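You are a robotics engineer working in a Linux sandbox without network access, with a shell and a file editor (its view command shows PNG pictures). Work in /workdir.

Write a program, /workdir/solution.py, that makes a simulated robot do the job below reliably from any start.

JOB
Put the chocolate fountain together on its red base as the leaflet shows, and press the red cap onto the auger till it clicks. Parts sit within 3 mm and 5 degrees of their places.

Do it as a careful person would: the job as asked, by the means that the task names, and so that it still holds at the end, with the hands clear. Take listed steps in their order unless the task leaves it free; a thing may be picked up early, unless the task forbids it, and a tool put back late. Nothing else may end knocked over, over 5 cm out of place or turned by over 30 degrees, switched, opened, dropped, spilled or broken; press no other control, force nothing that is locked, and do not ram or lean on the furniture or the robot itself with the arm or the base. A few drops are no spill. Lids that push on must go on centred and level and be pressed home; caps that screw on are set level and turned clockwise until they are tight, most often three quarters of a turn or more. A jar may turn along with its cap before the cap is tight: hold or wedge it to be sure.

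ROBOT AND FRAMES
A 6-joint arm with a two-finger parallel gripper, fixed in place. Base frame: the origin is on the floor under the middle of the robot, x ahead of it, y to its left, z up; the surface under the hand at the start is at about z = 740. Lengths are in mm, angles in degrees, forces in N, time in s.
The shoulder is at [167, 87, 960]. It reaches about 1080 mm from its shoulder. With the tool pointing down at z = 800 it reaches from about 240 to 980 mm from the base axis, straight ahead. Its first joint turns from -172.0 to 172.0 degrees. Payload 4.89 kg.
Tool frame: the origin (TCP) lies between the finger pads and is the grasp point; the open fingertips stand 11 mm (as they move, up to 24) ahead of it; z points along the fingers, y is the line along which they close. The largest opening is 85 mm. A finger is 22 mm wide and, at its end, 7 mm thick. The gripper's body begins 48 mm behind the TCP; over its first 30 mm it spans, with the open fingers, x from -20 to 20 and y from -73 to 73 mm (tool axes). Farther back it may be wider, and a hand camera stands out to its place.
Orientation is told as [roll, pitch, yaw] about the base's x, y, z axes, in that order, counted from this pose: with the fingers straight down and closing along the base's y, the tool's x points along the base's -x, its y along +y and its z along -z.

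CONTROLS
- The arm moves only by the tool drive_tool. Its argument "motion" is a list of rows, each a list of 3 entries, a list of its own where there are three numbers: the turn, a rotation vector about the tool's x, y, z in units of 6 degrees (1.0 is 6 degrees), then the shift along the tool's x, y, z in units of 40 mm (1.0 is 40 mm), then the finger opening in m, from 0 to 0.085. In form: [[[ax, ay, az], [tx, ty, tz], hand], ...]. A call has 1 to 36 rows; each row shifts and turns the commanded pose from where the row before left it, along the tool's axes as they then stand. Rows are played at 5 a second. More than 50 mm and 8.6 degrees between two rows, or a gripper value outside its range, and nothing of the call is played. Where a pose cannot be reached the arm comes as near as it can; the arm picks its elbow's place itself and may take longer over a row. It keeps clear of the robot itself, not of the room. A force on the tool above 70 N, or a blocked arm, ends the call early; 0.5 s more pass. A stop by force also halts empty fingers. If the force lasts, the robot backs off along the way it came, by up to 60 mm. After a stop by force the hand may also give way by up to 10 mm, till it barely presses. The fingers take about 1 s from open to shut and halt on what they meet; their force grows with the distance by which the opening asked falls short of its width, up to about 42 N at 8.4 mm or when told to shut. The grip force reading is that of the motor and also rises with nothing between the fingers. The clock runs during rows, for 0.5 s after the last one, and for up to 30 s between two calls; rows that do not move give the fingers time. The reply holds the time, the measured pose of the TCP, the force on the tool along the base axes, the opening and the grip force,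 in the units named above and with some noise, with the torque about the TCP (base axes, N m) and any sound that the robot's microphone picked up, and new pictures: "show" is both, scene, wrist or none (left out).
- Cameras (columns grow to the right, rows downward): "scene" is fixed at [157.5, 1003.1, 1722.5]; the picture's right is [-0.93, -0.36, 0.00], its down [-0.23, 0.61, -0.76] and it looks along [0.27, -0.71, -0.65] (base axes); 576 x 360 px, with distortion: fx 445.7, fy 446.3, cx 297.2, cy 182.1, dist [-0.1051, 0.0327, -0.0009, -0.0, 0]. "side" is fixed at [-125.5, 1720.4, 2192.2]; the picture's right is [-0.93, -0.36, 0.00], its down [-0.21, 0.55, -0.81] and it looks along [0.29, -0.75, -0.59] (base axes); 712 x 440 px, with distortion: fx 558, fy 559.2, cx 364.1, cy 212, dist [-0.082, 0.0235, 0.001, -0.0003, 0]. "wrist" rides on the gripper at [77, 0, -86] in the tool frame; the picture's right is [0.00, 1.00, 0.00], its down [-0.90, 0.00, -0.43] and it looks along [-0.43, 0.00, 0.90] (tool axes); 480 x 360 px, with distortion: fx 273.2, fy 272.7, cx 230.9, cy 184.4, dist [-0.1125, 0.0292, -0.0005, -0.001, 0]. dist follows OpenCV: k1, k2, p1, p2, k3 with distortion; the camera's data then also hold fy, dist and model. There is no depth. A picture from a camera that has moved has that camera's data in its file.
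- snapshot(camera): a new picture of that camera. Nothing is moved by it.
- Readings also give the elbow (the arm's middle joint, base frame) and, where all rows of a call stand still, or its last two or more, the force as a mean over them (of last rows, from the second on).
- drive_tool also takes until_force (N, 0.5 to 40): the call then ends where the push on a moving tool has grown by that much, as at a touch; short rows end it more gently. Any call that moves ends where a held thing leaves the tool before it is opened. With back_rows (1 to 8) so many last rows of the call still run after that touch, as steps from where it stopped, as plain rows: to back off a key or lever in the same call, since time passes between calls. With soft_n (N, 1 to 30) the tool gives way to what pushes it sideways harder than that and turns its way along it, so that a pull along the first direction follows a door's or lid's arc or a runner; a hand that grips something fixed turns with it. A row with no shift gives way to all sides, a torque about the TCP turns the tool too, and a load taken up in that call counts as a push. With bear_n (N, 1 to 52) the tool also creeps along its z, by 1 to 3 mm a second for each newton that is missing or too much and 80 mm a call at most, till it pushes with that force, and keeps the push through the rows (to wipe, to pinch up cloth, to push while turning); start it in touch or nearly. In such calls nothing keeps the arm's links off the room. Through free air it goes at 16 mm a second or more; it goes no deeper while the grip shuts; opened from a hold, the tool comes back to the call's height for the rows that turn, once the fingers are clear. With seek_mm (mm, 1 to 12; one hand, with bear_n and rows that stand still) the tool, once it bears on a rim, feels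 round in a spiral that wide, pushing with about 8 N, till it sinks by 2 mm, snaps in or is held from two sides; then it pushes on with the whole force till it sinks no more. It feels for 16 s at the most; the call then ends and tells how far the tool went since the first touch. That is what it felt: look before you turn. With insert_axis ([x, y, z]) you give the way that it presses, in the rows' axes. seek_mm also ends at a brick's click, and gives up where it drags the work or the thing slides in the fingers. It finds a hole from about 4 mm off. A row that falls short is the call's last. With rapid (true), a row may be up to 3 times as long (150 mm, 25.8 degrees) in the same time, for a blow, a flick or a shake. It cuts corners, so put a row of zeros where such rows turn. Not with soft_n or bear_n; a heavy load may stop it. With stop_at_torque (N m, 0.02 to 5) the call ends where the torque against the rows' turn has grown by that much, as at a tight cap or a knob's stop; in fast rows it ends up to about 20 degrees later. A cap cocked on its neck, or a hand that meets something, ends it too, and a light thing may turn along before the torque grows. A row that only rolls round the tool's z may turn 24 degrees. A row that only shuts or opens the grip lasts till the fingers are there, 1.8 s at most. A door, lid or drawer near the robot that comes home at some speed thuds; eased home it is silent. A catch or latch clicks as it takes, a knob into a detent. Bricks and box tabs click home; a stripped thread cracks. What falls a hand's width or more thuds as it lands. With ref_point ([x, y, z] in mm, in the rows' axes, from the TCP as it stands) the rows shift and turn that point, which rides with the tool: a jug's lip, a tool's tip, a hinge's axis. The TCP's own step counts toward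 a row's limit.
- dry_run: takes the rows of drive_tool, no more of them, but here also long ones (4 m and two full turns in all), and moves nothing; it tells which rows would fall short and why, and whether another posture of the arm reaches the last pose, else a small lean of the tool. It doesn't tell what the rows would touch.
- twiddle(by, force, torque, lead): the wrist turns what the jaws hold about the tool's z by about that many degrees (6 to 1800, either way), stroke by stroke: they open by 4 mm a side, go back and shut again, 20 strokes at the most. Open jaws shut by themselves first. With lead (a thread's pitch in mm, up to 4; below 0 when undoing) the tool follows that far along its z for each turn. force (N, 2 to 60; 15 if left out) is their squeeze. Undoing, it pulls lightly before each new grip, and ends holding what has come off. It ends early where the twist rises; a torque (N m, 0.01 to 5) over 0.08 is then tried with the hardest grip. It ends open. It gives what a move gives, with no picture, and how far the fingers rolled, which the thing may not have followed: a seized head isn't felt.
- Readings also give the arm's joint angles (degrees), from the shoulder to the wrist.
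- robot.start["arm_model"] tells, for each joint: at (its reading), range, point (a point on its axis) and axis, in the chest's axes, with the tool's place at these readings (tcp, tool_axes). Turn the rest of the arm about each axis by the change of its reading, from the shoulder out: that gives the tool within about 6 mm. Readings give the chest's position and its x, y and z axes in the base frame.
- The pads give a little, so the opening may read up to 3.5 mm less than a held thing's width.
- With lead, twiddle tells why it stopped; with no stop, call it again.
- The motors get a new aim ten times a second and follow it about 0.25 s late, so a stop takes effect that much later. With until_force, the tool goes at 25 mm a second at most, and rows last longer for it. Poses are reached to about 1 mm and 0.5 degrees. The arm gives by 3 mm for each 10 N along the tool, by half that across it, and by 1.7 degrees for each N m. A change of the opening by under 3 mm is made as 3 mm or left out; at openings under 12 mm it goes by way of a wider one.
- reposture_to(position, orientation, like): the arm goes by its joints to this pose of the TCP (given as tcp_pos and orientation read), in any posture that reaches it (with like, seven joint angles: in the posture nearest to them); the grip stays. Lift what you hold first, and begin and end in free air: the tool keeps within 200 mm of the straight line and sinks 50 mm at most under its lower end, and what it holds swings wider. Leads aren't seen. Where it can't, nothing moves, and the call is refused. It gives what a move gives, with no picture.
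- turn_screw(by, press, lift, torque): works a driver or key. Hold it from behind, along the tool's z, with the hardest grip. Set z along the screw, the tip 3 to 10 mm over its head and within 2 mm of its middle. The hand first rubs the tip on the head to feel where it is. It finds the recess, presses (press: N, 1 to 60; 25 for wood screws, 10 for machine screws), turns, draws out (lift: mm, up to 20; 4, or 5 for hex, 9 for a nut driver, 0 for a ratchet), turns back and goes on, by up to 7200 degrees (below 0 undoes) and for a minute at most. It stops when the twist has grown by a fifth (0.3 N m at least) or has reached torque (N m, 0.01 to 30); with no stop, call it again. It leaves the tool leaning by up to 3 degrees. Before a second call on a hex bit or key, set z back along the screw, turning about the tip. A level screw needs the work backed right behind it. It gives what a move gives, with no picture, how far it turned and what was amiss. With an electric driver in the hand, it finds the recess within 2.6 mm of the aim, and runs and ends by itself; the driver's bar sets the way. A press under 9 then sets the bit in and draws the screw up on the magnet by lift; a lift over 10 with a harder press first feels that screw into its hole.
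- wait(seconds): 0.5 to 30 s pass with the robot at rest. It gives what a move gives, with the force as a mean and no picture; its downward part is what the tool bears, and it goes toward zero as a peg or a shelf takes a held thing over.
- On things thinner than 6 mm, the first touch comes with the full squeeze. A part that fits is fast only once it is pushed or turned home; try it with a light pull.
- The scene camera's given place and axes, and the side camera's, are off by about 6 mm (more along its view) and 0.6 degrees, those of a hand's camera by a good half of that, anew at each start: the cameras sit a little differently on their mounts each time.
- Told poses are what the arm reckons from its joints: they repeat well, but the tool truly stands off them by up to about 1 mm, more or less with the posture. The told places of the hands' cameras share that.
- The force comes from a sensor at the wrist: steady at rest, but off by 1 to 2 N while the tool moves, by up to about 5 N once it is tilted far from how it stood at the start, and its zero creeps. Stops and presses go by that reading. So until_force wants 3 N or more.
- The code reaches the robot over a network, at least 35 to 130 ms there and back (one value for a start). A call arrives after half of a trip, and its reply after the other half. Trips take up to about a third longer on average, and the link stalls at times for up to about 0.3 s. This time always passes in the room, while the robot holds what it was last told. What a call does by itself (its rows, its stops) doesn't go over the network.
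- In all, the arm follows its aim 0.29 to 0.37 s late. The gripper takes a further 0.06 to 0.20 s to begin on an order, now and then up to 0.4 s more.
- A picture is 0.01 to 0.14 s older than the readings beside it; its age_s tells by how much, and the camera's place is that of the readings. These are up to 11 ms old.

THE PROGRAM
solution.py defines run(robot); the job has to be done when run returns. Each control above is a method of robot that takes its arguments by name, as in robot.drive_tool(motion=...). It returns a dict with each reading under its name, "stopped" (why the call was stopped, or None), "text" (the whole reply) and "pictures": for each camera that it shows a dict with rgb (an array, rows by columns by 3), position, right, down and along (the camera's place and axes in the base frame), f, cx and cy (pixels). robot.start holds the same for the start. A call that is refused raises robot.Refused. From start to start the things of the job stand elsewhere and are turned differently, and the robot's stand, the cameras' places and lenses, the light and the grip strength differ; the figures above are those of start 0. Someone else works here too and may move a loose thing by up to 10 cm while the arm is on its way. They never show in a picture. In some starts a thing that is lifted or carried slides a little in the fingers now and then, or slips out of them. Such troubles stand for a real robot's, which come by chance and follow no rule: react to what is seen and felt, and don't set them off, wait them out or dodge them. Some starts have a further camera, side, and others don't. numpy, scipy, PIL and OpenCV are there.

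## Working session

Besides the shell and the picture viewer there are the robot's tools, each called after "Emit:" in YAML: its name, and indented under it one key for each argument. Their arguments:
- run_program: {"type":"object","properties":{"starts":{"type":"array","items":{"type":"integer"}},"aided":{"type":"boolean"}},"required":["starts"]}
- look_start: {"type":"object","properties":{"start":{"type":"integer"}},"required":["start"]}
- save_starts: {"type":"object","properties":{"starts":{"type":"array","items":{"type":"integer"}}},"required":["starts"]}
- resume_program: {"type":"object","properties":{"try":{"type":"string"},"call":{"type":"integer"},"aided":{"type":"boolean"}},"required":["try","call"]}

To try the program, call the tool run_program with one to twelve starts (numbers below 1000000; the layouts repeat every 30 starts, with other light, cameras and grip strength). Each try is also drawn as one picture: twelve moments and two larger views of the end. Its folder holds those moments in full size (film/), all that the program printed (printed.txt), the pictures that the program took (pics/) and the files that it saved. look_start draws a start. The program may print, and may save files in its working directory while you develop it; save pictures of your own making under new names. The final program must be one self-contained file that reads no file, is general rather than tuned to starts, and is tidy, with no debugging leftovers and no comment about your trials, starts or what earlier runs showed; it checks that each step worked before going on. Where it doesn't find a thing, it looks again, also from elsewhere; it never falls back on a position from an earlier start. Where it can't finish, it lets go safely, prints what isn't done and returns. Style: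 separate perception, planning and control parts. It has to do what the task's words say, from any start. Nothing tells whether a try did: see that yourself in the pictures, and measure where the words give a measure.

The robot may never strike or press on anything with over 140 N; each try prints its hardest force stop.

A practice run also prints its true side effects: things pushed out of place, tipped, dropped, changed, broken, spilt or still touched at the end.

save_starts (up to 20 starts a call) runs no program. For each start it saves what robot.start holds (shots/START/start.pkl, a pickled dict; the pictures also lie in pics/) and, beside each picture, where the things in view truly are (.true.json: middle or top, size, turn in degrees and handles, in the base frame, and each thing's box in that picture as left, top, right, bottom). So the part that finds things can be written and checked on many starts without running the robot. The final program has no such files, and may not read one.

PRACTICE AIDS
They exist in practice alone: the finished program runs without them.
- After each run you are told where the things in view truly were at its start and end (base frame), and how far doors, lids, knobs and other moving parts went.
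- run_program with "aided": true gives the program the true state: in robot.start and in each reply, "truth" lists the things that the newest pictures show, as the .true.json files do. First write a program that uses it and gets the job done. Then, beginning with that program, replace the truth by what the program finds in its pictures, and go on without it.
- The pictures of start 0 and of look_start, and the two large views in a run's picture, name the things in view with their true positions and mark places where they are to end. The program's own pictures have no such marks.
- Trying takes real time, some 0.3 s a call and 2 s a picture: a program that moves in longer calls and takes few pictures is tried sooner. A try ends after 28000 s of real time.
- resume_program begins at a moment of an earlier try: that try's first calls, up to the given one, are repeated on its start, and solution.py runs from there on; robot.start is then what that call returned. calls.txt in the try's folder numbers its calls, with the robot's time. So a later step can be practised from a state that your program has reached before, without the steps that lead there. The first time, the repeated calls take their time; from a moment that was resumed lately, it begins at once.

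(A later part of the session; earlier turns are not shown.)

Emit:
run_program:
  starts: [0,1,2,3,4,5,6,9,10,11,14,28]
  aided: true

```text
start 0: the program ran to its end; ended at 178 s after 58 calls; force stops 0; side effects: none; picture: runs/011_start0/film.png
truly, at the start (base frame, mm): fountain base middle [510.0, 83.0, 793.0], turned 91.0 degrees; fountain basin middle [502.0, 381.0, 767.0], turned 37.0 degrees; auger middle [704.0, 183.0, 825.0], turned -92.0 degrees; fountain tower middle [668.0, 241.0, 820.0], turned -96.0 degrees; large tier middle [554.0, -309.0, 764.0], turned -13.0 degrees; middle tier middle [539.0, -74.0, 764.0], turned 101.0 degrees; small tier middle [737.0, -321.0, 760.0], turned -131.0 degrees; fountain crown middle [735.0, 80.0, 760.0], turned 97.0 degrees; auger cap middle [729.0, -89.0, 760.0], turned -10.0 degrees
truly, at the end (base frame, mm): fountain base middle [510.0, 83.0, 793.0], turned 91.0 degrees; fountain basin middle [511.0, 83.0, 829.0], turned 0.0 degrees; auger middle [510.0, 83.0, 895.0], turned -64.0 degrees; fountain tower middle [510.0, 83.0, 886.0], turned -108.0 degrees; large tier middle [554.0, -309.0, 764.0], turned -13.0 degrees; middle tier middle [539.0, -74.0, 764.0], turned 101.0 degrees; small tier middle [737.0, -321.0, 760.0], turned -131.0 degrees; fountain crown middle [735.0, 80.0, 760.0], turned 97.0 degrees; auger cap middle [729.0, -87.0, 760.0], turned 82.0 degrees; dark draining board middle [605.0, 62.0, 754.0], turned -92.0 degrees; fountain leaflet middle [897.0, -12.0, 873.0], turned -92.0 degrees
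not done: there is no place to look from

start 1: the program ran to its end; ended at 181 s after 58 calls; force stops 0; side effects: none; picture: runs/011_start1/film.png
truly, at the start (base frame, mm): fountain base middle [633.0, 59.0, 793.0], turned -40.0 degrees; fountain basin middle [744.0, 407.0, 767.0], turned -48.0 degrees; auger middle [849.0, 171.0, 825.0], turned -92.0 degrees; fountain tower middle [850.0, 33.0, 820.0], turned 22.0 degrees; large tier middle [624.0, -314.0, 761.0], turned -80.0 degrees; middle tier middle [653.0, -152.0, 764.0], turned -7.0 degrees; small tier middle [893.0, -241.0, 762.0], turned -102.0 degrees; fountain crown middle [801.0, -167.0, 760.0], turned 176.0 degrees; auger cap middle [891.0, 180.0, 760.0], turned 147.0 degrees; dark draining board middle [750.0, 49.0, 754.0], turned -92.0 degrees
truly, at the end (base frame, mm): fountain base middle [633.0, 59.0, 793.0], turned -40.0 degrees; fountain basin middle [633.0, 60.0, 829.0], turned -93.0 degrees; auger middle [633.0, 60.0, 895.0], turned -105.0 degrees; fountain tower middle [632.0, 60.0, 886.0], turned 10.0 degrees; large tier middle [624.0, -314.0, 761.0], turned -80.0 degrees; middle tier middle [653.0, -152.0, 764.0], turned -7.0 degrees; small tier middle [893.0, -241.0, 762.0], turned -102.0 degrees; fountain crown middle [801.0, -167.0, 760.0], turned 176.0 degrees; auger cap middle [891.0, 180.0, 760.0], turned 147.0 degrees; dark draining board middle [750.0, 49.0, 754.0], turned -92.0 degrees; fountain leaflet middle [1039.0, 58.0, 873.0], turned -94.0 degrees
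not done: there is no place to look from

start 2: the program ran to its end; ended at 189 s after 58 calls; force stops 0; side effects: none; picture: runs/011_start2/film.png
truly, at the start (base frame, mm): fountain base middle [681.0, 62.0, 793.0], turned -91.0 degrees; fountain basin middle [664.0, 349.0, 767.0], turned -118.0 degrees; auger middle [802.0, 135.0, 825.0], turned -92.0 degrees; fountain tower middle [813.0, 53.0, 820.0], turned -69.0 degrees; large tier middle [627.0, -314.0, 764.0], turned 39.0 degrees; middle tier middle [579.0, -129.0, 764.0], turned 63.0 degrees; small tier middle [836.0, -305.0, 763.0], turned 106.0 degrees; fountain crown middle [759.0, -127.0, 760.0], turned 85.0 degrees; auger cap middle [893.0, -128.0, 751.0], turned 156.0 degrees; dark draining board middle [702.0, 14.0, 754.0], turned -92.0 degrees; fountain leaflet middle [1001.0, 19.0, 873.0], turned -89.0 degrees
truly, at the end (base frame, mm): fountain base middle [681.0, 62.0, 793.0], turned -91.0 degrees; fountain basin middle [681.0, 62.0, 829.0], turned -141.0 degrees; auger middle [681.0, 62.0, 895.0], turned -97.0 degrees; fountain tower middle [680.0, 61.0, 886.0], turned -46.0 degrees; large tier middle [627.0, -314.0, 764.0], turned 39.0 degrees; middle tier middle [579.0, -129.0, 764.0], turned 63.0 degrees; small tier middle [836.0, -305.0, 763.0], turned 106.0 degrees; fountain crown middle [759.0, -127.0, 760.0], turned 85.0 degrees; auger cap middle [893.0, -128.0, 751.0], turned 156.0 degrees; dark draining board middle [702.0, 14.0, 754.0], turned -92.0 degrees; fountain leaflet middle [1001.0, 19.0, 873.0], turned -89.0 degrees
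not done: there is no place to look from

start 3: the program ran to its end; ended at 216 s after 72 calls; force stops 0; side effects: none; picture: runs/011_start3/film.png
truly, at the start (base frame, mm): fountain base middle [555.0, 145.0, 789.0], turned 94.0 degrees; fountain basin middle [768.0, 484.0, 767.0], turned -84.0 degrees; auger middle [800.0, 275.0, 825.0], turned -90.0 degrees; fountain tower middle [711.0, 289.0, 820.0], turned -47.0 degrees; large tier middle [619.0, -176.0, 764.0], turned 100.0 degrees; middle tier middle [684.0, -35.0, 764.0], turned 176.0 degrees; small tier middle [558.0, -4.0, 763.0], turned 90.0 degrees; fountain crown middle [813.0, 78.0, 760.0], turned 57.0 degrees; auger cap middle [834.0, 364.0, 760.0], turned -145.0 degrees; dark draining board middle [705.0, 150.0, 754.0], turned -90.0 degrees
truly, at the end (base frame, mm): fountain base middle [604.0, 145.0, 793.0], turned 94.0 degrees; fountain basin middle [604.0, 144.0, 829.0], turned -106.0 degrees; auger middle [604.0, 145.0, 895.0], turned -98.0 degrees; fountain tower middle [604.0, 144.0, 886.0], turned -54.0 degrees; large tier middle [619.0, -176.0, 764.0], turned 100.0 degrees; middle tier middle [684.0, -35.0, 764.0], turned 176.0 degrees; small tier middle [558.0, -4.0, 763.0], turned 90.0 degrees; fountain crown middle [813.0, 78.0, 760.0], turned 57.0 degrees; auger cap middle [832.0, 362.0, 760.0], turned -143.0 degrees; dark draining board middle [705.0, 150.0, 754.0], turned -90.0 degrees; fountain leaflet middle [986.0, 280.0, 873.0], turned -88.0 degrees
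not done: there is no place to look from

start 4: the program ran to its end; ended at 191 s after 58 calls; force stops 0; side effects: none; picture: runs/011_start4/film.png
truly, at the start (base frame, mm): fountain base middle [570.0, 131.0, 793.0], turned 78.0 degrees; fountain basin middle [592.0, 495.0, 767.0], turned -174.0 degrees; auger middle [742.0, 294.0, 825.0], turned -89.0 degrees; fountain tower middle [846.0, 226.0, 808.0], turned 14.0 degrees; large tier middle [551.0, -198.0, 762.0], turned -142.0 degrees; middle tier middle [571.0, -21.0, 764.0], turned -11.0 degrees; small tier middle [737.0, -158.0, 764.0], turned 47.0 degrees; fountain crown middle [756.0, -44.0, 760.0], turned -150.0 degrees; auger cap middle [745.0, 152.0, 760.0], turned 164.0 degrees
truly, at the end (base frame, mm): fountain base middle [570.0, 131.0, 793.0], turned 78.0 degrees; fountain basin middle [569.0, 132.0, 829.0], turned 154.0 degrees; auger middle [570.0, 131.0, 895.0], turned -99.0 degrees; fountain tower middle [569.0, 132.0, 886.0], turned 9.0 degrees; large tier middle [551.0, -198.0, 762.0], turned -142.0 degrees; middle tier middle [571.0, -21.0, 764.0], turned -11.0 degrees; small tier middle [737.0, -158.0, 764.0], turned 47.0 degrees; fountain crown middle [756.0, -44.0, 760.0], turned -150.0 degrees; auger cap middle [744.0, 155.0, 760.0], turned 97.0 degrees; dark draining board middle [650.0, 166.0, 754.0], turned -89.0 degrees; fountain leaflet middle [939.0, 138.0, 873.0], turned -91.0 degrees
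not done: there is no place to look from

start 5: the program ran to its end; ended at 183 s after 58 calls; force stops 0; side effects: none; picture: runs/011_start5/film.png
truly, at the start (base frame, mm): fountain base middle [713.0, 273.0, 793.0], turned -33.0 degrees; fountain basin middle [624.0, 486.0, 767.0], turned 86.0 degrees; auger middle [839.0, 340.0, 825.0], turned -91.0 degrees; fountain tower middle [840.0, 420.0, 820.0], turned -91.0 degrees; large tier middle [683.0, -175.0, 763.0], turned -56.0 degrees; middle tier middle [689.0, 101.0, 764.0], turned 103.0 degrees; small tier middle [641.0, -22.0, 764.0], turned 118.0 degrees; fountain crown middle [862.0, 188.0, 760.0], turned -51.0 degrees; auger cap middle [851.0, 272.0, 760.0], turned -127.0 degrees; dark draining board middle [743.0, 216.0, 754.0], turned -91.0 degrees
truly, at the end (base frame, mm): fountain base middle [713.0, 273.0, 793.0], turned -33.0 degrees; fountain basin middle [713.0, 272.0, 829.0], turned 65.0 degrees; auger middle [713.0, 272.0, 895.0], turned -91.0 degrees; fountain tower middle [712.0, 272.0, 886.0], turned -97.0 degrees; large tier middle [683.0, -175.0, 763.0], turned -56.0 degrees; middle tier middle [689.0, 101.0, 764.0], turned 103.0 degrees; small tier middle [641.0, -22.0, 764.0], turned 118.0 degrees; fountain crown middle [862.0, 188.0, 760.0], turned -51.0 degrees; auger cap middle [849.0, 270.0, 760.0], turned -121.0 degrees; dark draining board middle [743.0, 216.0, 754.0], turned -91.0 degrees; fountain leaflet middle [1016.0, 227.0, 873.0], turned -91.0 degrees
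not done: there is no place to look from

start 6: the program ran to its end; ended at 183 s after 58 calls; force stops 0; side effects: none; picture: runs/011_start6/film.png
truly, at the start (base frame, mm): fountain base middle [596.0, 296.0, 793.0], turned 136.0 degrees; fountain basin middle [649.0, 542.0, 767.0], turned -59.0 degrees; auger middle [792.0, 313.0, 825.0], turned -88.0 degrees; fountain tower middle [782.0, 384.0, 820.0], turned -34.0 degrees; large tier middle [593.0, -160.0, 763.0], turned 11.0 degrees; middle tier middle [616.0, 12.0, 764.0], turned -53.0 degrees; small tier middle [769.0, -155.0, 764.0], turned -68.0 degrees; fountain crown middle [792.0, 209.0, 760.0], turned 1.0 degrees; auger cap middle [752.0, -5.0, 760.0], turned 134.0 degrees
truly, at the end (base frame, mm): fountain base middle [596.0, 296.0, 793.0], turned 136.0 degrees; fountain basin middle [596.0, 297.0, 829.0], turned -75.0 degrees; auger middle [596.0, 296.0, 895.0], turned -138.0 degrees; fountain tower middle [595.0, 297.0, 886.0], turned -34.0 degrees; large tier middle [593.0, -160.0, 763.0], turned 11.0 degrees; middle tier middle [616.0, 12.0, 764.0], turned -53.0 degrees; small tier middle [768.0, -155.0, 764.0], turned -68.0 degrees; fountain crown middle [792.0, 209.0, 760.0], turned 1.0 degrees; auger cap middle [752.0, -3.0, 760.0], turned 112.0 degrees; dark draining board middle [701.0, 185.0, 754.0], turned -88.0 degrees; fountain leaflet middle [995.0, 193.0, 873.0], turned -90.0 degrees
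not done: there is no place to look from

start 9: the program ran to its end; ended at 209 s after 71 calls; force stops 0; side effects: none; picture: runs/011_start9/film.png
truly, at the start (base frame, mm): fountain base middle [594.0, 216.0, 793.0], turned -58.0 degrees; fountain basin middle [619.0, 555.0, 767.0], turned 138.0 degrees; auger middle [823.0, 343.0, 825.0], turned -90.0 degrees; fountain tower middle [743.0, 347.0, 820.0], turned 17.0 degrees; large tier middle [640.0, -136.0, 764.0], turned 179.0 degrees; middle tier middle [622.0, 39.0, 764.0], turned -54.0 degrees; small tier middle [781.0, -75.0, 764.0], turned 19.0 degrees; fountain crown middle [751.0, 46.0, 760.0], turned 95.0 degrees; auger cap middle [858.0, 150.0, 760.0], turned 164.0 degrees; dark draining board middle [728.0, 218.0, 754.0], turned -90.0 degrees
truly, at the end (base frame, mm): fountain base middle [632.0, 215.0, 793.0], turned -58.0 degrees; fountain basin middle [632.0, 216.0, 829.0], turned 100.0 degrees; auger middle [632.0, 216.0, 895.0], turned -90.0 degrees; fountain tower middle [631.0, 216.0, 886.0], turned 8.0 degrees; large tier middle [640.0, -136.0, 764.0], turned 179.0 degrees; middle tier middle [622.0, 39.0, 764.0], turned -54.0 degrees; small tier middle [781.0, -75.0, 764.0], turned 19.0 degrees; fountain crown middle [751.0, 46.0, 760.0], turned 95.0 degrees; auger cap middle [856.0, 150.0, 760.0], turned 163.0 degrees; dark draining board middle [728.0, 218.0, 754.0], turned -90.0 degrees; fountain leaflet middle [992.0, 228.0, 873.0], turned -88.0 degrees
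not done: there is no place to look from

start 10: the program ran to its end; ended at 190 s after 58 calls; force stops 0; side effects: none; picture: runs/011_start10/film.png
truly, at the start (base frame, mm): fountain base middle [525.0, 61.0, 793.0], turned 68.0 degrees; fountain basin middle [484.0, 271.0, 767.0], turned 154.0 degrees; auger middle [681.0, 198.0, 825.0], turned -88.0 degrees; fountain tower middle [787.0, 86.0, 807.0], turned 41.0 degrees; large tier middle [622.0, -234.0, 764.0], turned 95.0 degrees; middle tier middle [527.0, -88.0, 764.0], turned -88.0 degrees; small tier middle [760.0, -270.0, 761.0], turned 62.0 degrees; fountain crown middle [643.0, -72.0, 760.0], turned 150.0 degrees; auger cap middle [764.0, -98.0, 751.0], turned 63.0 degrees
truly, at the end (base frame, mm): fountain base middle [525.0, 61.0, 793.0], turned 68.0 degrees; fountain basin middle [524.0, 62.0, 829.0], turned 127.0 degrees; auger middle [524.0, 62.0, 895.0], turned -109.0 degrees; fountain tower middle [524.0, 62.0, 886.0], turned 27.0 degrees; large tier middle [622.0, -234.0, 764.0], turned 95.0 degrees; middle tier middle [527.0, -88.0, 764.0], turned -88.0 degrees; small tier middle [760.0, -270.0, 761.0], turned 62.0 degrees; fountain crown middle [643.0, -72.0, 760.0], turned 150.0 degrees; auger cap middle [764.0, -98.0, 751.0], turned 63.0 degrees; dark draining board middle [591.0, 70.0, 754.0], turned -88.0 degrees; fountain leaflet middle [888.0, 159.0, 873.0], turned -93.0 degrees
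not done: there is no place to look from

start 11: the program ran to its end; ended at 277 s after 88 calls; force stops 0; side effects: none; picture: runs/011_start11/film.png
truly, at the start (base frame, mm): fountain base middle [602.0, 305.0, 789.0], turned 89.0 degrees; fountain basin middle [806.0, 528.0, 767.0], turned -167.0 degrees; auger middle [850.0, 326.0, 825.0], turned -89.0 degrees; fountain tower middle [880.0, 258.0, 820.0], turned 1.0 degrees; large tier middle [652.0, -126.0, 764.0], turned 113.0 degrees; middle tier middle [642.0, 55.0, 764.0], turned -69.0 degrees; small tier middle [838.0, -195.0, 761.0], turned -23.0 degrees; fountain crown middle [868.0, 26.0, 760.0], turned 145.0 degrees; auger cap middle [931.0, 216.0, 751.0], turned 14.0 degrees
truly, at the end (base frame, mm): fountain base middle [646.0, 304.0, 793.0], turned 89.0 degrees; fountain basin middle [646.0, 303.0, 829.0], turned 175.0 degrees; auger middle [646.0, 303.0, 895.0], turned -37.0 degrees; fountain tower middle [646.0, 302.0, 886.0], turned 5.0 degrees; large tier middle [652.0, -126.0, 764.0], turned 113.0 degrees; middle tier middle [642.0, 55.0, 764.0], turned -69.0 degrees; small tier middle [837.0, -196.0, 761.0], turned -23.0 degrees; fountain crown middle [868.0, 26.0, 760.0], turned 145.0 degrees; auger cap middle [931.0, 216.0, 751.0], turned 14.0 degrees; dark draining board middle [757.0, 200.0, 754.0], turned -89.0 degrees; fountain leaflet middle [1039.0, 215.0, 873.0], turned -91.0 degrees
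not done: there is no place to look from

start 14: the program ran to its end; ended at 213 s after 73 calls; force stops 0; side effects: none; picture: runs/011_start14/film.png
truly, at the start (base frame, mm): fountain base middle [456.0, -1.0, 790.0], turned 75.0 degrees; fountain basin middle [561.0, 365.0, 767.0], turned -4.0 degrees; auger middle [702.0, 123.0, 825.0], turned -93.0 degrees; fountain tower middle [590.0, -17.0, 820.0], turned 64.0 degrees; large tier middle [483.0, -283.0, 764.0], turned 78.0 degrees; middle tier middle [520.0, -147.0, 764.0], turned -93.0 degrees; small tier middle [615.0, -334.0, 764.0], turned -121.0 degrees; fountain crown middle [704.0, -86.0, 760.0], turned -96.0 degrees; auger cap middle [656.0, 103.0, 760.0], turned 138.0 degrees; dark draining board middle [599.0, 4.0, 754.0], turned -93.0 degrees; fountain leaflet middle [893.0, 10.0, 873.0], turned -93.0 degrees
truly, at the end (base frame, mm): fountain base middle [483.0, 30.0, 792.0], turned 76.0 degrees; fountain basin middle [483.0, 30.0, 828.0], turned -42.0 degrees; auger middle [483.0, 31.0, 894.0], turned -105.0 degrees; fountain tower middle [483.0, 30.0, 885.0], turned 43.0 degrees; large tier middle [483.0, -283.0, 763.0], turned 78.0 degrees; middle tier middle [520.0, -147.0, 763.0], turned -93.0 degrees; small tier middle [615.0, -334.0, 763.0], turned -121.0 degrees; fountain crown middle [704.0, -86.0, 759.0], turned -96.0 degrees; auger cap middle [654.0, 105.0, 759.0], turned 133.0 degrees; dark draining board middle [599.0, 4.0, 754.0], turned -93.0 degrees; fountain leaflet middle [893.0, 10.0, 873.0], turned -93.0 degrees
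not done: there is no place to look from

start 28: the program ran to its end; ended at 188 s after 58 calls; force stops 0; side effects: none; picture: runs/011_start28/film.png
truly, at the start (base frame, mm): fountain base middle [660.0, 84.0, 793.0], turned 138.0 degrees; fountain basin middle [624.0, 300.0, 767.0], turned -155.0 degrees; auger middle [861.0, 186.0, 825.0], turned -91.0 degrees; fountain tower middle [890.0, 125.0, 820.0], turned -20.0 degrees; large tier middle [683.0, -275.0, 764.0], turned -40.0 degrees; middle tier middle [735.0, -98.0, 764.0], turned -11.0 degrees; small tier middle [861.0, -327.0, 763.0], turned 28.0 degrees; fountain crown middle [883.0, -136.0, 760.0], turned 94.0 degrees; auger cap middle [900.0, -49.0, 760.0], turned -129.0 degrees
truly, at the end (base frame, mm): fountain base middle [660.0, 84.0, 793.0], turned 138.0 degrees; fountain basin middle [660.0, 85.0, 829.0], turned -158.0 degrees; auger middle [660.0, 84.0, 895.0], turned -51.0 degrees; fountain tower middle [659.0, 84.0, 886.0], turned -23.0 degrees; large tier middle [683.0, -275.0, 764.0], turned -40.0 degrees; middle tier middle [735.0, -98.0, 764.0], turned -11.0 degrees; small tier middle [860.0, -327.0, 763.0], turned 28.0 degrees; fountain crown middle [883.0, -136.0, 760.0], turned 94.0 degrees; auger cap middle [900.0, -49.0, 760.0], turned -129.0 degrees; dark draining board middle [765.0, 62.0, 754.0], turned -91.0 degrees; fountain leaflet middle [1045.0, 47.0, 873.0], turned -91.0 degrees
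not done: there is no place to look from
```

```bash
cd /workdir; for s in 11 4; do echo == $s; grep -v '^   #' runs/011_start$s/log.txt | grep -v MOUNT | cut -c1-170; done
```

```text
== 11
search base (array([602.65, 304.7 , 783.41]), array([-0.12, -0.01,  0.99]), 0.74)
calibrated [ 76.98   1.31 -92.31] [602.24 305.31 789.01] 7.52 [0.72 0.75 0.69 0.65 0.66 0.76]
search basin (array([805.68, 527.1 , 765.32]), array([-0.,  0.,  1.]), 0.75)
search large tier (array([ 651.73, -126.07,  765.25]), array([-0.  ,  0.01,  1.  ]), 0.56)
search middle tier (array([642.04,  54.5 , 764.06]), array([-0.01,  0.03,  1.  ]), 0.56)
search small tier (array([ 837.11, -195.53,  761.94]), array([ 0.02, -0.16,  0.99]), 0.53)
search crown (array([867.71,  25.71, 759.63]), array([-0.01,  0.  ,  1.  ]), 0.56)
search auger (array([850.38, 325.77, 825.  ]), array([0.01, 0.01, 1.  ]), 0.57)
search cap (array([930.42, 214.94, 750.34]), array([ 0.3 , -0.95,  0.11]), 0.25)
search tower (array([880.24, 257.24, 820.47]), array([0., 0., 1.]), 0.4)
inspect base [602.47 305.63 789.28] [-0.13  0.01  0.99] [0.64 0.73] moved [0.22 0.32 0.27]
LEVEL [650.32 305.2  749.  ] -7.37 34.63
pre-grasp 0.71 [-0.03  0.18  0.07] slant [ 0.  0. -1.] 0.21
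  slid/swung 0.55 0.71
load 0.71 [0.31 0.72 0.28] 0.99
inspect base [646.55 304.55 793.23] [-0.01  0.01  1.  ] [0.71 0.75] moved [ -4.46  -0.22 -14.93]
inspect basin [805.69 528.22 766.6 ] [-0.  0.  1.] [0.85 0.87] moved [0.01 1.11 1.28]
pre-grasp 0.76 [-0.15  0.18  0.42] slant [-0.42  0.   -0.91] 0.27
SETBACK the arm was stopped on its way
DROPPED at [789.14 506.32 906.64]
inspect basin [781.55 501.71 904.29] [0.01 0.15 0.99] [0.07 0.06] moved [-7.59 -4.6  -2.35]
near search (array([805.17, 528.1 , 766.92]), np.float64(0.8195929767679997))
inspect basin [806.29 527.67 766.88] [0.01 0.01 1.  ] [0.83 0.82] moved [ 1.12 -0.43 -0.04]
pre-grasp 0.03 [0. 0. 0.] slant [-0.42  0.   -0.91] 0.26
SETBACK the basin has moved
inspect basin [801.46 519.9  763.61] [ 0.14 -0.05  0.99] [0.05 0.08] moved [-4.83 -7.76 -3.28]
near search (array([768.95, 473.31, 766.81]), np.float64(0.7730795019998798))
inspect basin [768.36 473.28 767.02] [0.   0.01 1.  ] [0.83 0.83] moved [-0.59 -0.03  0.21]
pre-grasp 0.65 [-0.01  0.11  0.14] slant [ 0.  0. -1.] 0.26
  slid/swung 0.35 0.62
load 0.62 [-0.74  0.84  0.3 ] 0.33
  stack 0.14 [0.25 0.06 0.01]
  stack 0.65 [-0.34 -0.55 -0.04]
hover 0.93 [ 41.57 148.6  109.6 ] [ 0.31 -0.6   0.  ]
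  slid/swung 0.61 0.62
load 0.61 [ 0.   -0.01  0.39] 0.03
hover 0.9 [-0.    0.   -0.39] [-0.03  0.   -0.  ]
gap -0.12
inspect basin [645.89 303.76 828.65] [-0.    0.01  1.  ] [0.84 0.82] moved [-0.06 -0.43 -0.54]
  stack 0.44 [ 0.19 -0.15 -0.  ]
misfit basin [ 0.38 -0.54  0.32]
inspect auger [850.25 326.94 825.78] [0.01 0.   1.  ] [0.61 0.42] moved [-0.13  1.17  0.78]
pre-grasp 0.54 [-0.02  0.02  0.18] slant [ 0.  0. -1.] 0.66
  slid/swung 0.58 0.6
load 0.58 [-0.    0.84 -0.69] 0.02
  stack 0.81 [-0.28 -0.32 -0.34]
hover 0.2 [ 0.36 -1.04  1.03] [ 0.02  0.   -0.  ]
gap 1.19
inspect auger [646.62 304.14 895.14] [0.   0.01 1.  ] [0.54 0.57] moved [1.24 0.06 0.29]
  stack 0.8 [ 0.03 -0.15 -0.15]
misfit auger [1.23 0.44 0.56]
inspect tower [880.48 258.37 820.27] [-0.    0.01  1.  ] [0.4  0.63] moved [ 0.25  1.13 -0.2 ]
pre-grasp 0.6 [ 0.11 -0.05  0.19] slant [ 0.  0. -1.] 0.43
  slid/swung 0.63 0.65
load 0.63 [0.   0.8  0.22] 0.01
  stack 0.71 [-0.03 -0.67 -0.05]
hover 1.19 [ 0.2  -1.43 -0.17] [ 0.01  0.   -0.  ]
gap 0.09
SETBACK there is no place to look from
SETBACK there is no place to look from
SETBACK there is no place to look from
SETBACK there is no place to look from
SETBACK there is no place to look from
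SETBACK there is no place to look from
cpu 39.53
== 4
search base (array([566.3 , 129.7 , 797.86]), array([ 0., -0.,  1.]), 0.71)
calibrated [ 74.06  -1.31 -83.33] [570.25 131.36 793.42] 0.2 [0.69 0.76 0.76 0.8  0.72 0.78]
search basin (array([592.48, 495.43, 768.19]), array([ 0.01, -0.01,  1.  ]), 0.7)
search large tier (array([ 549.42, -196.57,  767.63]), array([-0.05, -0.1 ,  0.99]), 0.56)
search middle tier (array([570.63, -20.61, 764.57]), array([ 0.03, -0.  ,  1.  ]), 0.49)
search small tier (array([ 736.58, -158.25,  764.59]), array([0.03, 0.02, 1.  ]), 0.46)
search crown (array([755.86, -45.02, 759.05]), array([-0.01, -0.01,  1.  ]), 0.5)
search auger (array([741.93, 292.32, 824.7 ]), array([-0.,  0.,  1.]), 0.46)
search cap (array([744.08, 152.28, 760.52]), array([-0.99, -0.1 ,  0.06]), 0.34)
search tower (array([846.19, 224.94, 809.27]), array([ 0.67, -0.02,  0.74]), 0.35)
inspect basin [592.33 494.75 766.99] [-0.   -0.01  1.  ] [0.77 0.78] moved [-0.14 -0.68 -1.2 ]
pre-grasp 0.7 [-0.03 -0.04  0.41] slant [ 0.  0. -1.] 0.26
  slid/swung 0.64 0.65
load 0.64 [-0.01 -0.18 -0.75] 0.08
  stack 0.16 [0.09 0.04 0.  ]
  stack 0.63 [-0.98 -0.17  0.02]
hover 0.9 [  40.99 -150.    110.72] [-0.08 -0.    0.  ]
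  slid/swung 0.64 0.66
load 0.64 [-0.    0.01  0.01] 0.04
hover 0.97 [-0.72 -0.66  0.81] [-0.15 -0.04  0.  ]
gap 0.41
inspect basin [570.04 131.03 829.11] [-0.01  0.    1.  ] [0.76 0.79] moved [ 0.86 -0.08 -0.32]
  stack 0.49 [ 0.92 -0.01 -0.02]
misfit basin [ 0.09 -0.3   0.6 ]
inspect auger [742.34 293.37 825.52] [ 0. -0.  1.] [0.55 0.57] moved [0.41 1.05 0.82]
pre-grasp 0.56 [-0.06  0.05  0.03] slant [ 0.  0. -1.] 0.2
  slid/swung 0.52 0.6
load 0.6 [ 0.75 -0.09 -1.  ] 0.27
  stack 0.83 [-0.09  0.29  0.39]
hover 0.2 [-0.66  1.77 -0.03] [0.71 0.1  0.  ]
gap 0.35
inspect auger [570.09 130.87 895.32] [0. 0. 1.] [0.53 0.52] moved [ 0.24 -0.37 -0.48]
  stack 0.72 [ 0.   -0.1  -0.64]
misfit auger [0.36 0.16 0.22]
inspect tower [846.3  226.2  808.22] [ 0.67 -0.02  0.75] [0.55 0.55] moved [ 0.11  1.25 -1.05]
pre-grasp 0.48 [-0.09  0.02  0.11] slant [-0.71  0.   -0.71] 0.8
  slid/swung 0.47 0.56
load 0.56 [ 0.3  -0.25 -0.39] 0.93
  stack 0.44 [-0.25  0.68 -0.02]
hover 0.88 [-0.67  0.89  0.62] [-0.03  0.93  0.03]
gap 0.41
SETBACK there is no place to look from
SETBACK there is no place to look from
SETBACK there is no place to look from
SETBACK there is no place to look from
SETBACK there is no place to look from
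SETBACK there is no place to look from
cpu 33.91
```

```bash
cd /workdir && for k in '^calibrated' '^inspect tower' '^gap' '^misfit' 'SETBACK' '^cpu'; do echo "== $k"; for d in runs/011_start*; do echo -n "${d#runs/011_start}: "; grep "$k" $d/log.txt | grep -v 'no place to look' | cut -c1-130 | sed 's/^[a-z]* //' | tr '\n' '|'; echo; done; done
```

```text
== ^calibrated
0: [ 73.47   1.13 -87.8 ] [510.38  83.37 793.72] 0.23 [0.73 0.71 0.77 0.78 0.75 0.8 ]|
1: [ 74.46   1.16 -81.29] [633.14  59.43 793.14] 0.32 [0.68 0.72 0.73 0.76 0.68 0.69]|
10: [ 76.96   0.9  -84.6 ] [525.41  61.12 793.8 ] 0.04 [0.68 0.75 0.75 0.77 0.68 0.74]|
11: [ 76.98   1.31 -92.31] [602.24 305.31 789.01] 7.52 [0.72 0.75 0.69 0.65 0.66 0.76]|
14: [ 73.67   0.17 -84.89] [455.89  -0.76 790.49] 7.68 [0.73 0.73 0.65 0.66 0.7  0.7 ]|
2: [ 73.93   0.37 -80.14] [680.88  62.57 793.32] 0.29 [0.74 0.76 0.76 0.83 0.76 0.75]|
28: [ 78.46  -1.23 -88.41] [659.54  83.93 792.77] 0.45 [0.7  0.74 0.71 0.79 0.76 0.76]|
3: [ 76.19  -1.28 -86.14] [555.08 145.05 789.68] 7.5 [0.72 0.69 0.67 0.68 0.69 0.71]|
4: [ 74.06  -1.31 -83.33] [570.25 131.36 793.42] 0.2 [0.69 0.76 0.76 0.8  0.72 0.78]|
5: [ 75.54  -0.87 -78.44] [713.08 272.63 792.99] 0.12 [0.73 0.78 0.79 0.82 0.71 0.71]|
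6: [ 75.88   0.76 -84.58] [596.2  296.   793.24] 0.42 [0.72 0.75 0.72 0.8  0.76 0.77]|
9: [ 79.     1.49 -87.18] [594.02 215.89 793.28] 0.67 [0.72 0.73 0.76 0.75 0.73 0.69]|
== ^inspect tower
0: tower [668.72 241.22 820.38] [-0.  0.  1.] [0.61 0.46] moved [ 0.33 -0.25 -0.37]|
1: tower [849.41  32.64 819.78] [0. 0. 1.] [0.57 0.48] moved [-0.05 -0.37  0.33]|
10: tower [787.64  86.08 807.45] [0.68 0.01 0.73] [0.43 0.39] moved [ 0.7  -0.19 -0.14]|
11: tower [880.48 258.37 820.27] [-0.    0.01  1.  ] [0.4  0.63] moved [ 0.25  1.13 -0.2 ]|
14: tower [590.29 -16.48 820.02] [-0.  0.  1.] [0.55 0.41] moved [ 0.08 -0.26 -0.71]|
2: tower [812.42  53.21 820.25] [-0.  0.  1.] [0.46 0.6 ] moved [ 0.22  0.04 -0.96]|
28: tower [890.14 125.61 819.51] [ 0. -0.  1.] [0.56 0.46] moved [0.06 0.21 0.1 ]|
3: tower [711.28 288.94 820.4 ] [-0.01  0.    1.  ] [0.54 0.34] moved [-2.01 -0.86  0.25]|
4: tower [846.3  226.2  808.22] [ 0.67 -0.02  0.75] [0.55 0.55] moved [ 0.11  1.25 -1.05]|
5: tower [839.38 420.12 820.08] [ 0. -0.  1.] [0.56 0.56] moved [-0.27  0.36  0.02]|
6: tower [781.9  384.13 820.17] [-0.  0.  1.] [0.59 0.59] moved [ 0.08  0.49 -0.1 ]|
9: tower [743.62 347.23 820.44] [0. 0. 1.] [0.57 0.55] moved [ 0.13  0.55 -0.42]|
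== ^gap
0: -0.0|-0.15|0.36|
1: -0.29|0.06|0.33|
10: -0.73|-0.1|0.94|
11: -0.12|1.19|0.09|
14: 7.44|7.44|0.28|0.71|
2: 0.16|-0.37|0.25|
28: -0.11|0.36|0.33|
3: 3.92|-0.88|-0.12|0.55|
4: 0.41|0.35|0.41|
5: 0.23|0.12|-0.23|
6: 0.27|-0.47|1.38|
9: -0.61|-0.14|0.24|
== ^misfit
0: basin [ 0.34 -0.47  0.27]|auger [0.28 0.04 0.37]|
1: basin [ 0.22 -0.27  0.42]|auger [0.87 0.2  0.39]|
10: basin [ 0.31 -1.06  0.11]|auger [0.56 0.53 0.33]|
11: basin [ 0.38 -0.54  0.32]|auger [1.23 0.44 0.56]|
14: basin [ 0.28 -0.61  0.41]|auger [0.68 0.09 0.59]|
2: basin [ 0.16 -0.12  0.26]|auger [0.68 0.03 0.48]|
28: basin [ 0.16 -0.21  0.31]|auger [0.98 0.22 0.53]|
3: basin [ 0.16 -0.46  0.35]|auger [0.33 0.26 0.64]|
4: basin [ 0.09 -0.3   0.6 ]|auger [0.36 0.16 0.22]|
5: basin [0.31 0.01 0.15]|auger [0.27 0.05 0.12]|
6: basin [ 0.46 -0.16  0.12]|auger [0.67 0.17 0.46]|
9: basin [ 0.23 -0.44  0.18]|auger [0.64 0.3  0.67]|
== SETBACK
0: 
1: 
10: 
11: SETBACK the arm was stopped on its way|SETBACK the basin has moved|
14: 
2: 
28: 
3: 
4: 
5: 
6: 
9: 
== ^cpu
0: 31.63|
1: 33.45|
10: 34.53|
11: 39.53|
14: 35.83|
2: 31.8|
28: 33.45|
3: 34.4|
4: 33.91|
5: 32.73|
6: 34.04|
9: 34.7|
```

```bash
cd /workdir && grep -v MOUNT runs/011_start11/log.txt | cut -c1-260 | sed -n '22,75p'; echo; grep -v MOUNT runs/011_start14/log.txt | cut -c1-330 | sed -n '23,72p'
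```

```text
search cap (array([930.42, 214.94, 750.34]), array([ 0.3 , -0.95,  0.11]), 0.25)
search tower (array([880.24, 257.24, 820.47]), array([0., 0., 1.]), 0.4)
   #14 73.7 21  [643.9, 267.6, 921.1] [21.1, -0.5, 29.4] F [-0.2, -0.6, -0.5] w 85.1  
   #15 76.3 9  [595.5, 365.1, 919.1] [-24.3, -0.4, 24.2] F [-0.5, 0.1, -0.1] w 85.1  
inspect base [602.47 305.63 789.28] [-0.13  0.01  0.99] [0.64 0.73] moved [0.22 0.32 0.27]
LEVEL [650.32 305.2  749.  ] -7.37 34.63
   #16 79.2 6  [588.5, 306.3, 895.3] [-3.8, -6.5, 26.1] F [0.2, 0.5, -0.4] w 21.4  
pre-grasp 0.71 [-0.03  0.18  0.07] slant [ 0.  0. -1.] 0.21
   #17 82.9 14 {'until_force': 5.0} [596.0, 305.8, 841.1] [-3.8, -6.5, 26.1] F [-0.3, 0.1, -0.3] w 21.4  
   #18 84.8 3  [595.9, 306.0, 841.2] [-3.8, -6.5, 26.1] F [-0.2, 0.8, 0.2] w 7.9  
   #19 86.1 2  [596.2, 305.5, 861.0] [-3.8, -6.6, 26.1] F [0.0, 0.4, -11.6] w 7.9  
   #20 87.5 3  [596.3, 305.5, 861.2] [-3.9, -6.7, 26.1] F [-0.2, 0.1, -11.5] w 7.9  
  slid/swung 0.55 0.71
load 0.71 [0.31 0.72 0.28] 0.99
   #21 90.0 6  [651.0, 303.9, 862.2] [0.1, -0.9, 25.8] F [-0.5, -0.1, -0.5] w 0.0 stopped in row 6: the held thing left the tool; the commanded pose is now the measured one 
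   #22 91.2 7 {'until_force': 5.0} [651.1, 303.9, 860.7] [0.1, -0.8, 25.8] F [-0.5, -0.1, 0.6] w 0.0 stopped in row 3: the force on the tool changed by as much as was asked; the commanded pose now lies on the ro 
   #23 93.0 3  [651.1, 303.9, 860.7] [0.1, -0.8, 25.8] F [0.0, 0.0, -0.3] w 15.8  
   #24 94.9 6  [650.6, 303.5, 916.4] [0.1, -0.9, 25.8] F [-0.7, 0.5, -0.6] w 15.8  
   #25 96.9 6  [699.1, 266.8, 937.7] [22.7, 2.6, 28.4] F [0.0, 0.2, -0.9] w 85.1  
   #26 99.5 9  [653.2, 363.7, 938.7] [-22.8, 2.4, 22.0] F [-0.5, 0.5, -0.5] w 85.1  
inspect base [646.55 304.55 793.23] [-0.01  0.01  1.  ] [0.71 0.75] moved [ -4.46  -0.22 -14.93]
   #27 102.5 9  [832.8, 492.1, 909.1] [16.8, -5.4, 34.4] F [-0.4, 0.1, -0.5] w 85.1  
   #28 105.1 9  [777.3, 569.9, 907.0] [-20.2, -7.3, 32.0] F [-0.4, -0.3, -0.7] w 85.1  
inspect basin [805.69 528.22 766.6 ] [-0.  0.  1.] [0.85 0.87] moved [0.01 1.11 1.28]
   #29 108.7 9  [781.9, 515.1, 828.9] [-0.2, -24.8, 30.6] F [-0.3, 0.5, 0.3] w 72.3  
pre-grasp 0.76 [-0.15  0.18  0.42] slant [-0.42  0.   -0.91] 0.27
   #30 112.5 14 {'until_force': 5.0} [802.0, 526.6, 779.0] [-0.2, -24.8, 30.6] F [-0.1, -0.4, 0.0] w 72.3  
   #31 114.3 3  [802.4, 526.8, 779.0] [-0.3, -24.8, 30.6] F [0.2, 1.2, 0.7] w 58.7  
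   #32 115.8 4  [802.1, 526.5, 819.3] [-0.3, -24.8, 30.6] F [0.4, 0.7, -2.8] w 58.7  
   #33 117.8 16  [786.0, 504.6, 918.6] [-0.3, -25.1, 29.7] F [0.2, 0.1, -0.2] w 0.0 stopped in row 4: the held thing left the tool; the commanded pose is now the measured one 
SETBACK the arm was stopped on its way
   #34 119.2 3  [786.0, 504.6, 918.6] [-0.3, -25.1, 29.7] F [0.5, 0.2, 0.0] w 0.0  
DROPPED at [789.14 506.32 906.64]
   #35 121.8 3  [786.0, 504.6, 918.6] [-0.3, -25.1, 29.7] F [0.3, 0.1, 0.1] w 85.1  
   #36 126.8 21  [822.9, 407.0, 1013.5] [13.1, 36.2, -51.9] F [0.1, 0.3, -0.5] w 85.1  
   #37 129.4 9  [760.7, 496.4, 1053.7] [10.4, -8.9, -57.2] F [0.1, -0.3, -0.5] w 85.1  
inspect basin [781.55 501.71 904.29] [0.01 0.15 0.99] [0.07 0.06] moved [-7.59 -4.6  -2.35]
near search (array([805.17, 528.1 , 766.92]), np.float64(0.8195929767679997))
   #38 134.0 15  [839.8, 475.8, 903.4] [24.6, -7.3, 34.5] F [0.0, -0.1, -0.7] w 85.1  
   #39 137.8 15  [777.9, 517.8, 914.6] [10.6, -8.9, -56.4] F [0.2, 0.2, -0.2] w 85.1  
inspect basin [806.29 527.67 766.88] [0.01 0.01 1.  ] [0.83 0.82] moved [ 1.12 -0.43 -0.04]
   #40 142.6 15  [783.1, 515.7, 829.0] [-0.1, -24.8, 28.3] F [0.1, 0.2, 0.6] w 73.3  
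pre-grasp 0.03 [0. 0. 0.] slant [-0.42  0.   -0.91] 0.26
SETBACK the basin has moved
   #41 144.2 3  [783.1, 515.7, 829.0] [-0.1, -24.8, 28.2] F [0.4, -0.1, 0.6] w 73.3  
   #42 148.0 15  [779.4, 518.5, 914.7] [10.0, -9.1, -56.0] F [-0.4, -0.3, 0.1] w 85.1  
   #43 151.8 15  [842.4, 476.2, 903.3] [24.4, -7.0, 35.0] F [-0.3, 0.3, -1.1] w 85.1  
inspect basin [801.46 519.9  763.61] [ 0.14 -0.05  0.99] [0.05 0.08] moved [-4.83 -7.76 -3.28]
near search (array([768.95, 473.31, 766.81]), np.float64(0.7730795019998798))
   #44 155.4 9  [795.0, 458.5, 914.9] [10.9, -8.6, 72.2] F [-0.3, -0.1, 0.0] w 85.1  
   #45 159.2 15  [767.2, 500.3, 915.0] [-11.0, -8.8, -8.5] F [-0.3, 0.1, -0.2] w 85.1  
inspect basin [768.36 473.28 767.02] [0.   0.01 1.  ] [0.83 0.83] moved [-0.59 -0.03  0.21]
   #46 162.4 9  [769.1, 473.5, 831.0] [-0.3, 0.7, 32.7] F [-0.6, 0.5, 0.0] w 73.3  
pre-grasp 0.65 [-0.01  0.11  0.14] slant [ 0.  0. -1.] 0.26

search tower (array([590.21, -16.22, 820.73]), array([-0.  , -0.01,  1.  ]), 0.37)
   #14 69.9 15  [471.5, -57.9, 929.1] [22.5, -1.0, 2.4] F [-0.2, 0.0, 0.6] w 85.1  
   #15 72.4 9  [471.8, 56.4, 928.9] [-23.0, -1.2, -2.9] F [0.0, -0.6, 0.7] w 85.1  
inspect base [455.77  -0.48 790.79] [-0.13  0.01  0.99] [0.65 0.7 ] moved [-0.12  0.28  0.3 ]
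LEVEL [483.71  30.87 749.  ] 2.58 22.66
   #16 75.9 9  [441.8, 1.0, 897.2] [2.0, -7.9, -21.5] F [0.3, 0.5, 0.6] w 22.4  
pre-grasp 0.72 [0.15 0.   0.13] slant [ 0.  0. -1.] 0.2
   #17 79.6 14 {'until_force': 5.0} [448.7, 0.2, 843.3] [2.0, -7.9, -21.5] F [0.0, -0.2, 0.5] w 22.4  
   #18 81.3 3  [448.6, 0.0, 843.2] [2.1, -7.4, -21.5] F [-0.6, -0.6, 0.6] w 8.0  
   #19 82.5 2  [449.0, -0.1, 863.0] [2.0, -7.2, -21.5] F [0.3, 0.1, -11.3] w 8.0  
   #20 83.8 3  [449.1, -0.2, 863.0] [2.0, -7.3, -21.5] F [-0.4, 0.3, -11.2] w 8.0  
  slid/swung 0.32 0.73
load 0.73 [ 3.26  0.24 -0.19] 5.21
   #21 85.8 5  [482.8, 31.3, 863.4] [0.5, -5.5, -21.4] F [0.3, -0.2, -10.9] w 8.0  
   #22 87.7 7 {'until_force': 5.0} [481.6, 31.0, 847.9] [0.1, -4.8, -21.3] F [0.4, 0.3, -10.8] w 8.0 stopped in row 6: the force on the tool changed by as much as was asked; the commanded pose now lies on the ro 
   #23 89.2 3  [482.0, 30.9, 847.7] [0.1, -4.8, -21.3] F [0.5, 0.0, 0.3] w 15.6  
   #24 91.2 6  [477.5, 32.5, 902.6] [0.1, -4.8, -21.3] F [0.2, -0.4, -0.2] w 15.6  
   #25 93.7 9  [503.9, 89.2, 932.6] [-22.7, 3.0, 0.6] F [-0.2, -0.2, 0.2] w 85.1  
   #26 96.2 9  [510.8, -25.2, 933.1] [22.8, 2.6, 6.8] F [0.0, 0.4, -0.1] w 85.1  
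inspect base [483.41  30.64 792.94] [-0.01  0.01  1.  ] [0.69 0.65] moved [ 0.44 -0.19 -2.29]
   #27 99.7 12  [612.7, 326.8, 911.0] [22.6, 2.6, 36.2] F [-0.5, -0.1, 0.1] w 85.1  
   #28 102.2 9  [548.0, 426.0, 910.8] [-22.9, 2.5, 29.5] F [0.2, 0.0, 0.3] w 85.1  
inspect basin [560.88 365.01 766.87] [-0.01  0.    1.  ] [0.76 0.81] moved [ 0.42  0.37 -0.63]
   #29 104.6 6  [560.8, 365.8, 831.4] [-0.2, 0.0, 24.5] F [0.3, 0.2, 0.3] w 72.6  
pre-grasp 0.71 [0.04 0.09 0.07] slant [ 0.  0. -1.] 0.26
   #30 108.4 14 {'until_force': 5.0} [561.1, 365.4, 776.6] [-0.2, 0.0, 24.5] F [0.2, 0.0, 0.7] w 72.6  
   #31 110.3 3  [561.1, 365.3, 776.6] [-0.2, 0.0, 24.5] F [-0.2, -0.4, 0.8] w 58.5  
   #32 111.8 4  [560.8, 365.3, 816.4] [-0.2, 0.0, 24.5] F [0.0, 0.4, -1.8] w 58.5  
   #33 116.0 16  [483.8, 31.8, 876.8] [-0.4, -0.1, -8.8] F [0.0, -0.1, -1.4] w 58.1  
  slid/swung 0.52 0.55
load 0.52 [-0.01  0.6   0.63] 0.03
  stack 0.16 [0.31 0.13 0.02]
   #34 119.1 9  [546.4, 174.1, 986.1] [-0.4, -0.1, -8.8] F [-0.1, -0.2, -2.3] w 58.1  
  stack 0.63 [ 0.22 -0.75  0.04]
hover 0.93 [  39.68 -151.32  109.34] [-0.03 -0.   -0.  ]
   #35 121.8 9  [484.0, 30.4, 877.7] [-0.4, -0.1, -8.8] F [0.0, 0.4, -1.4] w 58.1  
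  slid/swung 0.53 0.56
load 0.53 [-0.    0.01 -0.  ] 0.03
hover 0.88 [ 0.87 -0.8   0.44] [-0.19 -0.22 -0.  ]
   #36 123.2 1  [483.7, 29.7, 877.1] [0.1, -0.3, -8.8] F [0.1, 0.4, -1.8] w 58.1  
   #37 125.9 12 {'until_force': 5.0} [483.5, 30.0, 846.7] [0.1, -0.3, -8.8] F [0.1, 0.2, -1.1] w 58.1 stopped in row 11: the force on the tool changed by as much as was asked; the commanded pose now lies on the r 
gap 7.44
   #38 127.1 5 {'until_force': 10.0} [483.5, 29.9, 846.7] [0.1, -0.3, -8.8] F [0.0, 0.3, -1.2] w 58.1 stopped in row 3: the force on the tool changed by as much as was asked; the commanded pose now lies on the ro 
gap 7.44
   #39 128.4 3  [483.7, 29.9, 846.6] [0.1, -0.3, -8.8] F [0.3, 0.1, -1.2] w 58.1  
  slid/swung 0.56 0.58
load 0.56 [-0.03 -0.03  7.08] 0.03
   #40 130.4 3  [483.6, 29.9, 846.6] [0.1, -0.3, -8.8] F [0.2, 0.3, 0.7] w 66.9  
   #41 132.3 6  [483.2, 29.7, 902.2] [0.1, -0.3, -8.8] F [0.4, -0.1, 0.0] w 66.9  
   #42 134.8 9  [508.6, -28.1, 973.6] [22.8, 2.0, 6.7] F [-0.1, 0.2, 0.0] w 85.1  
```

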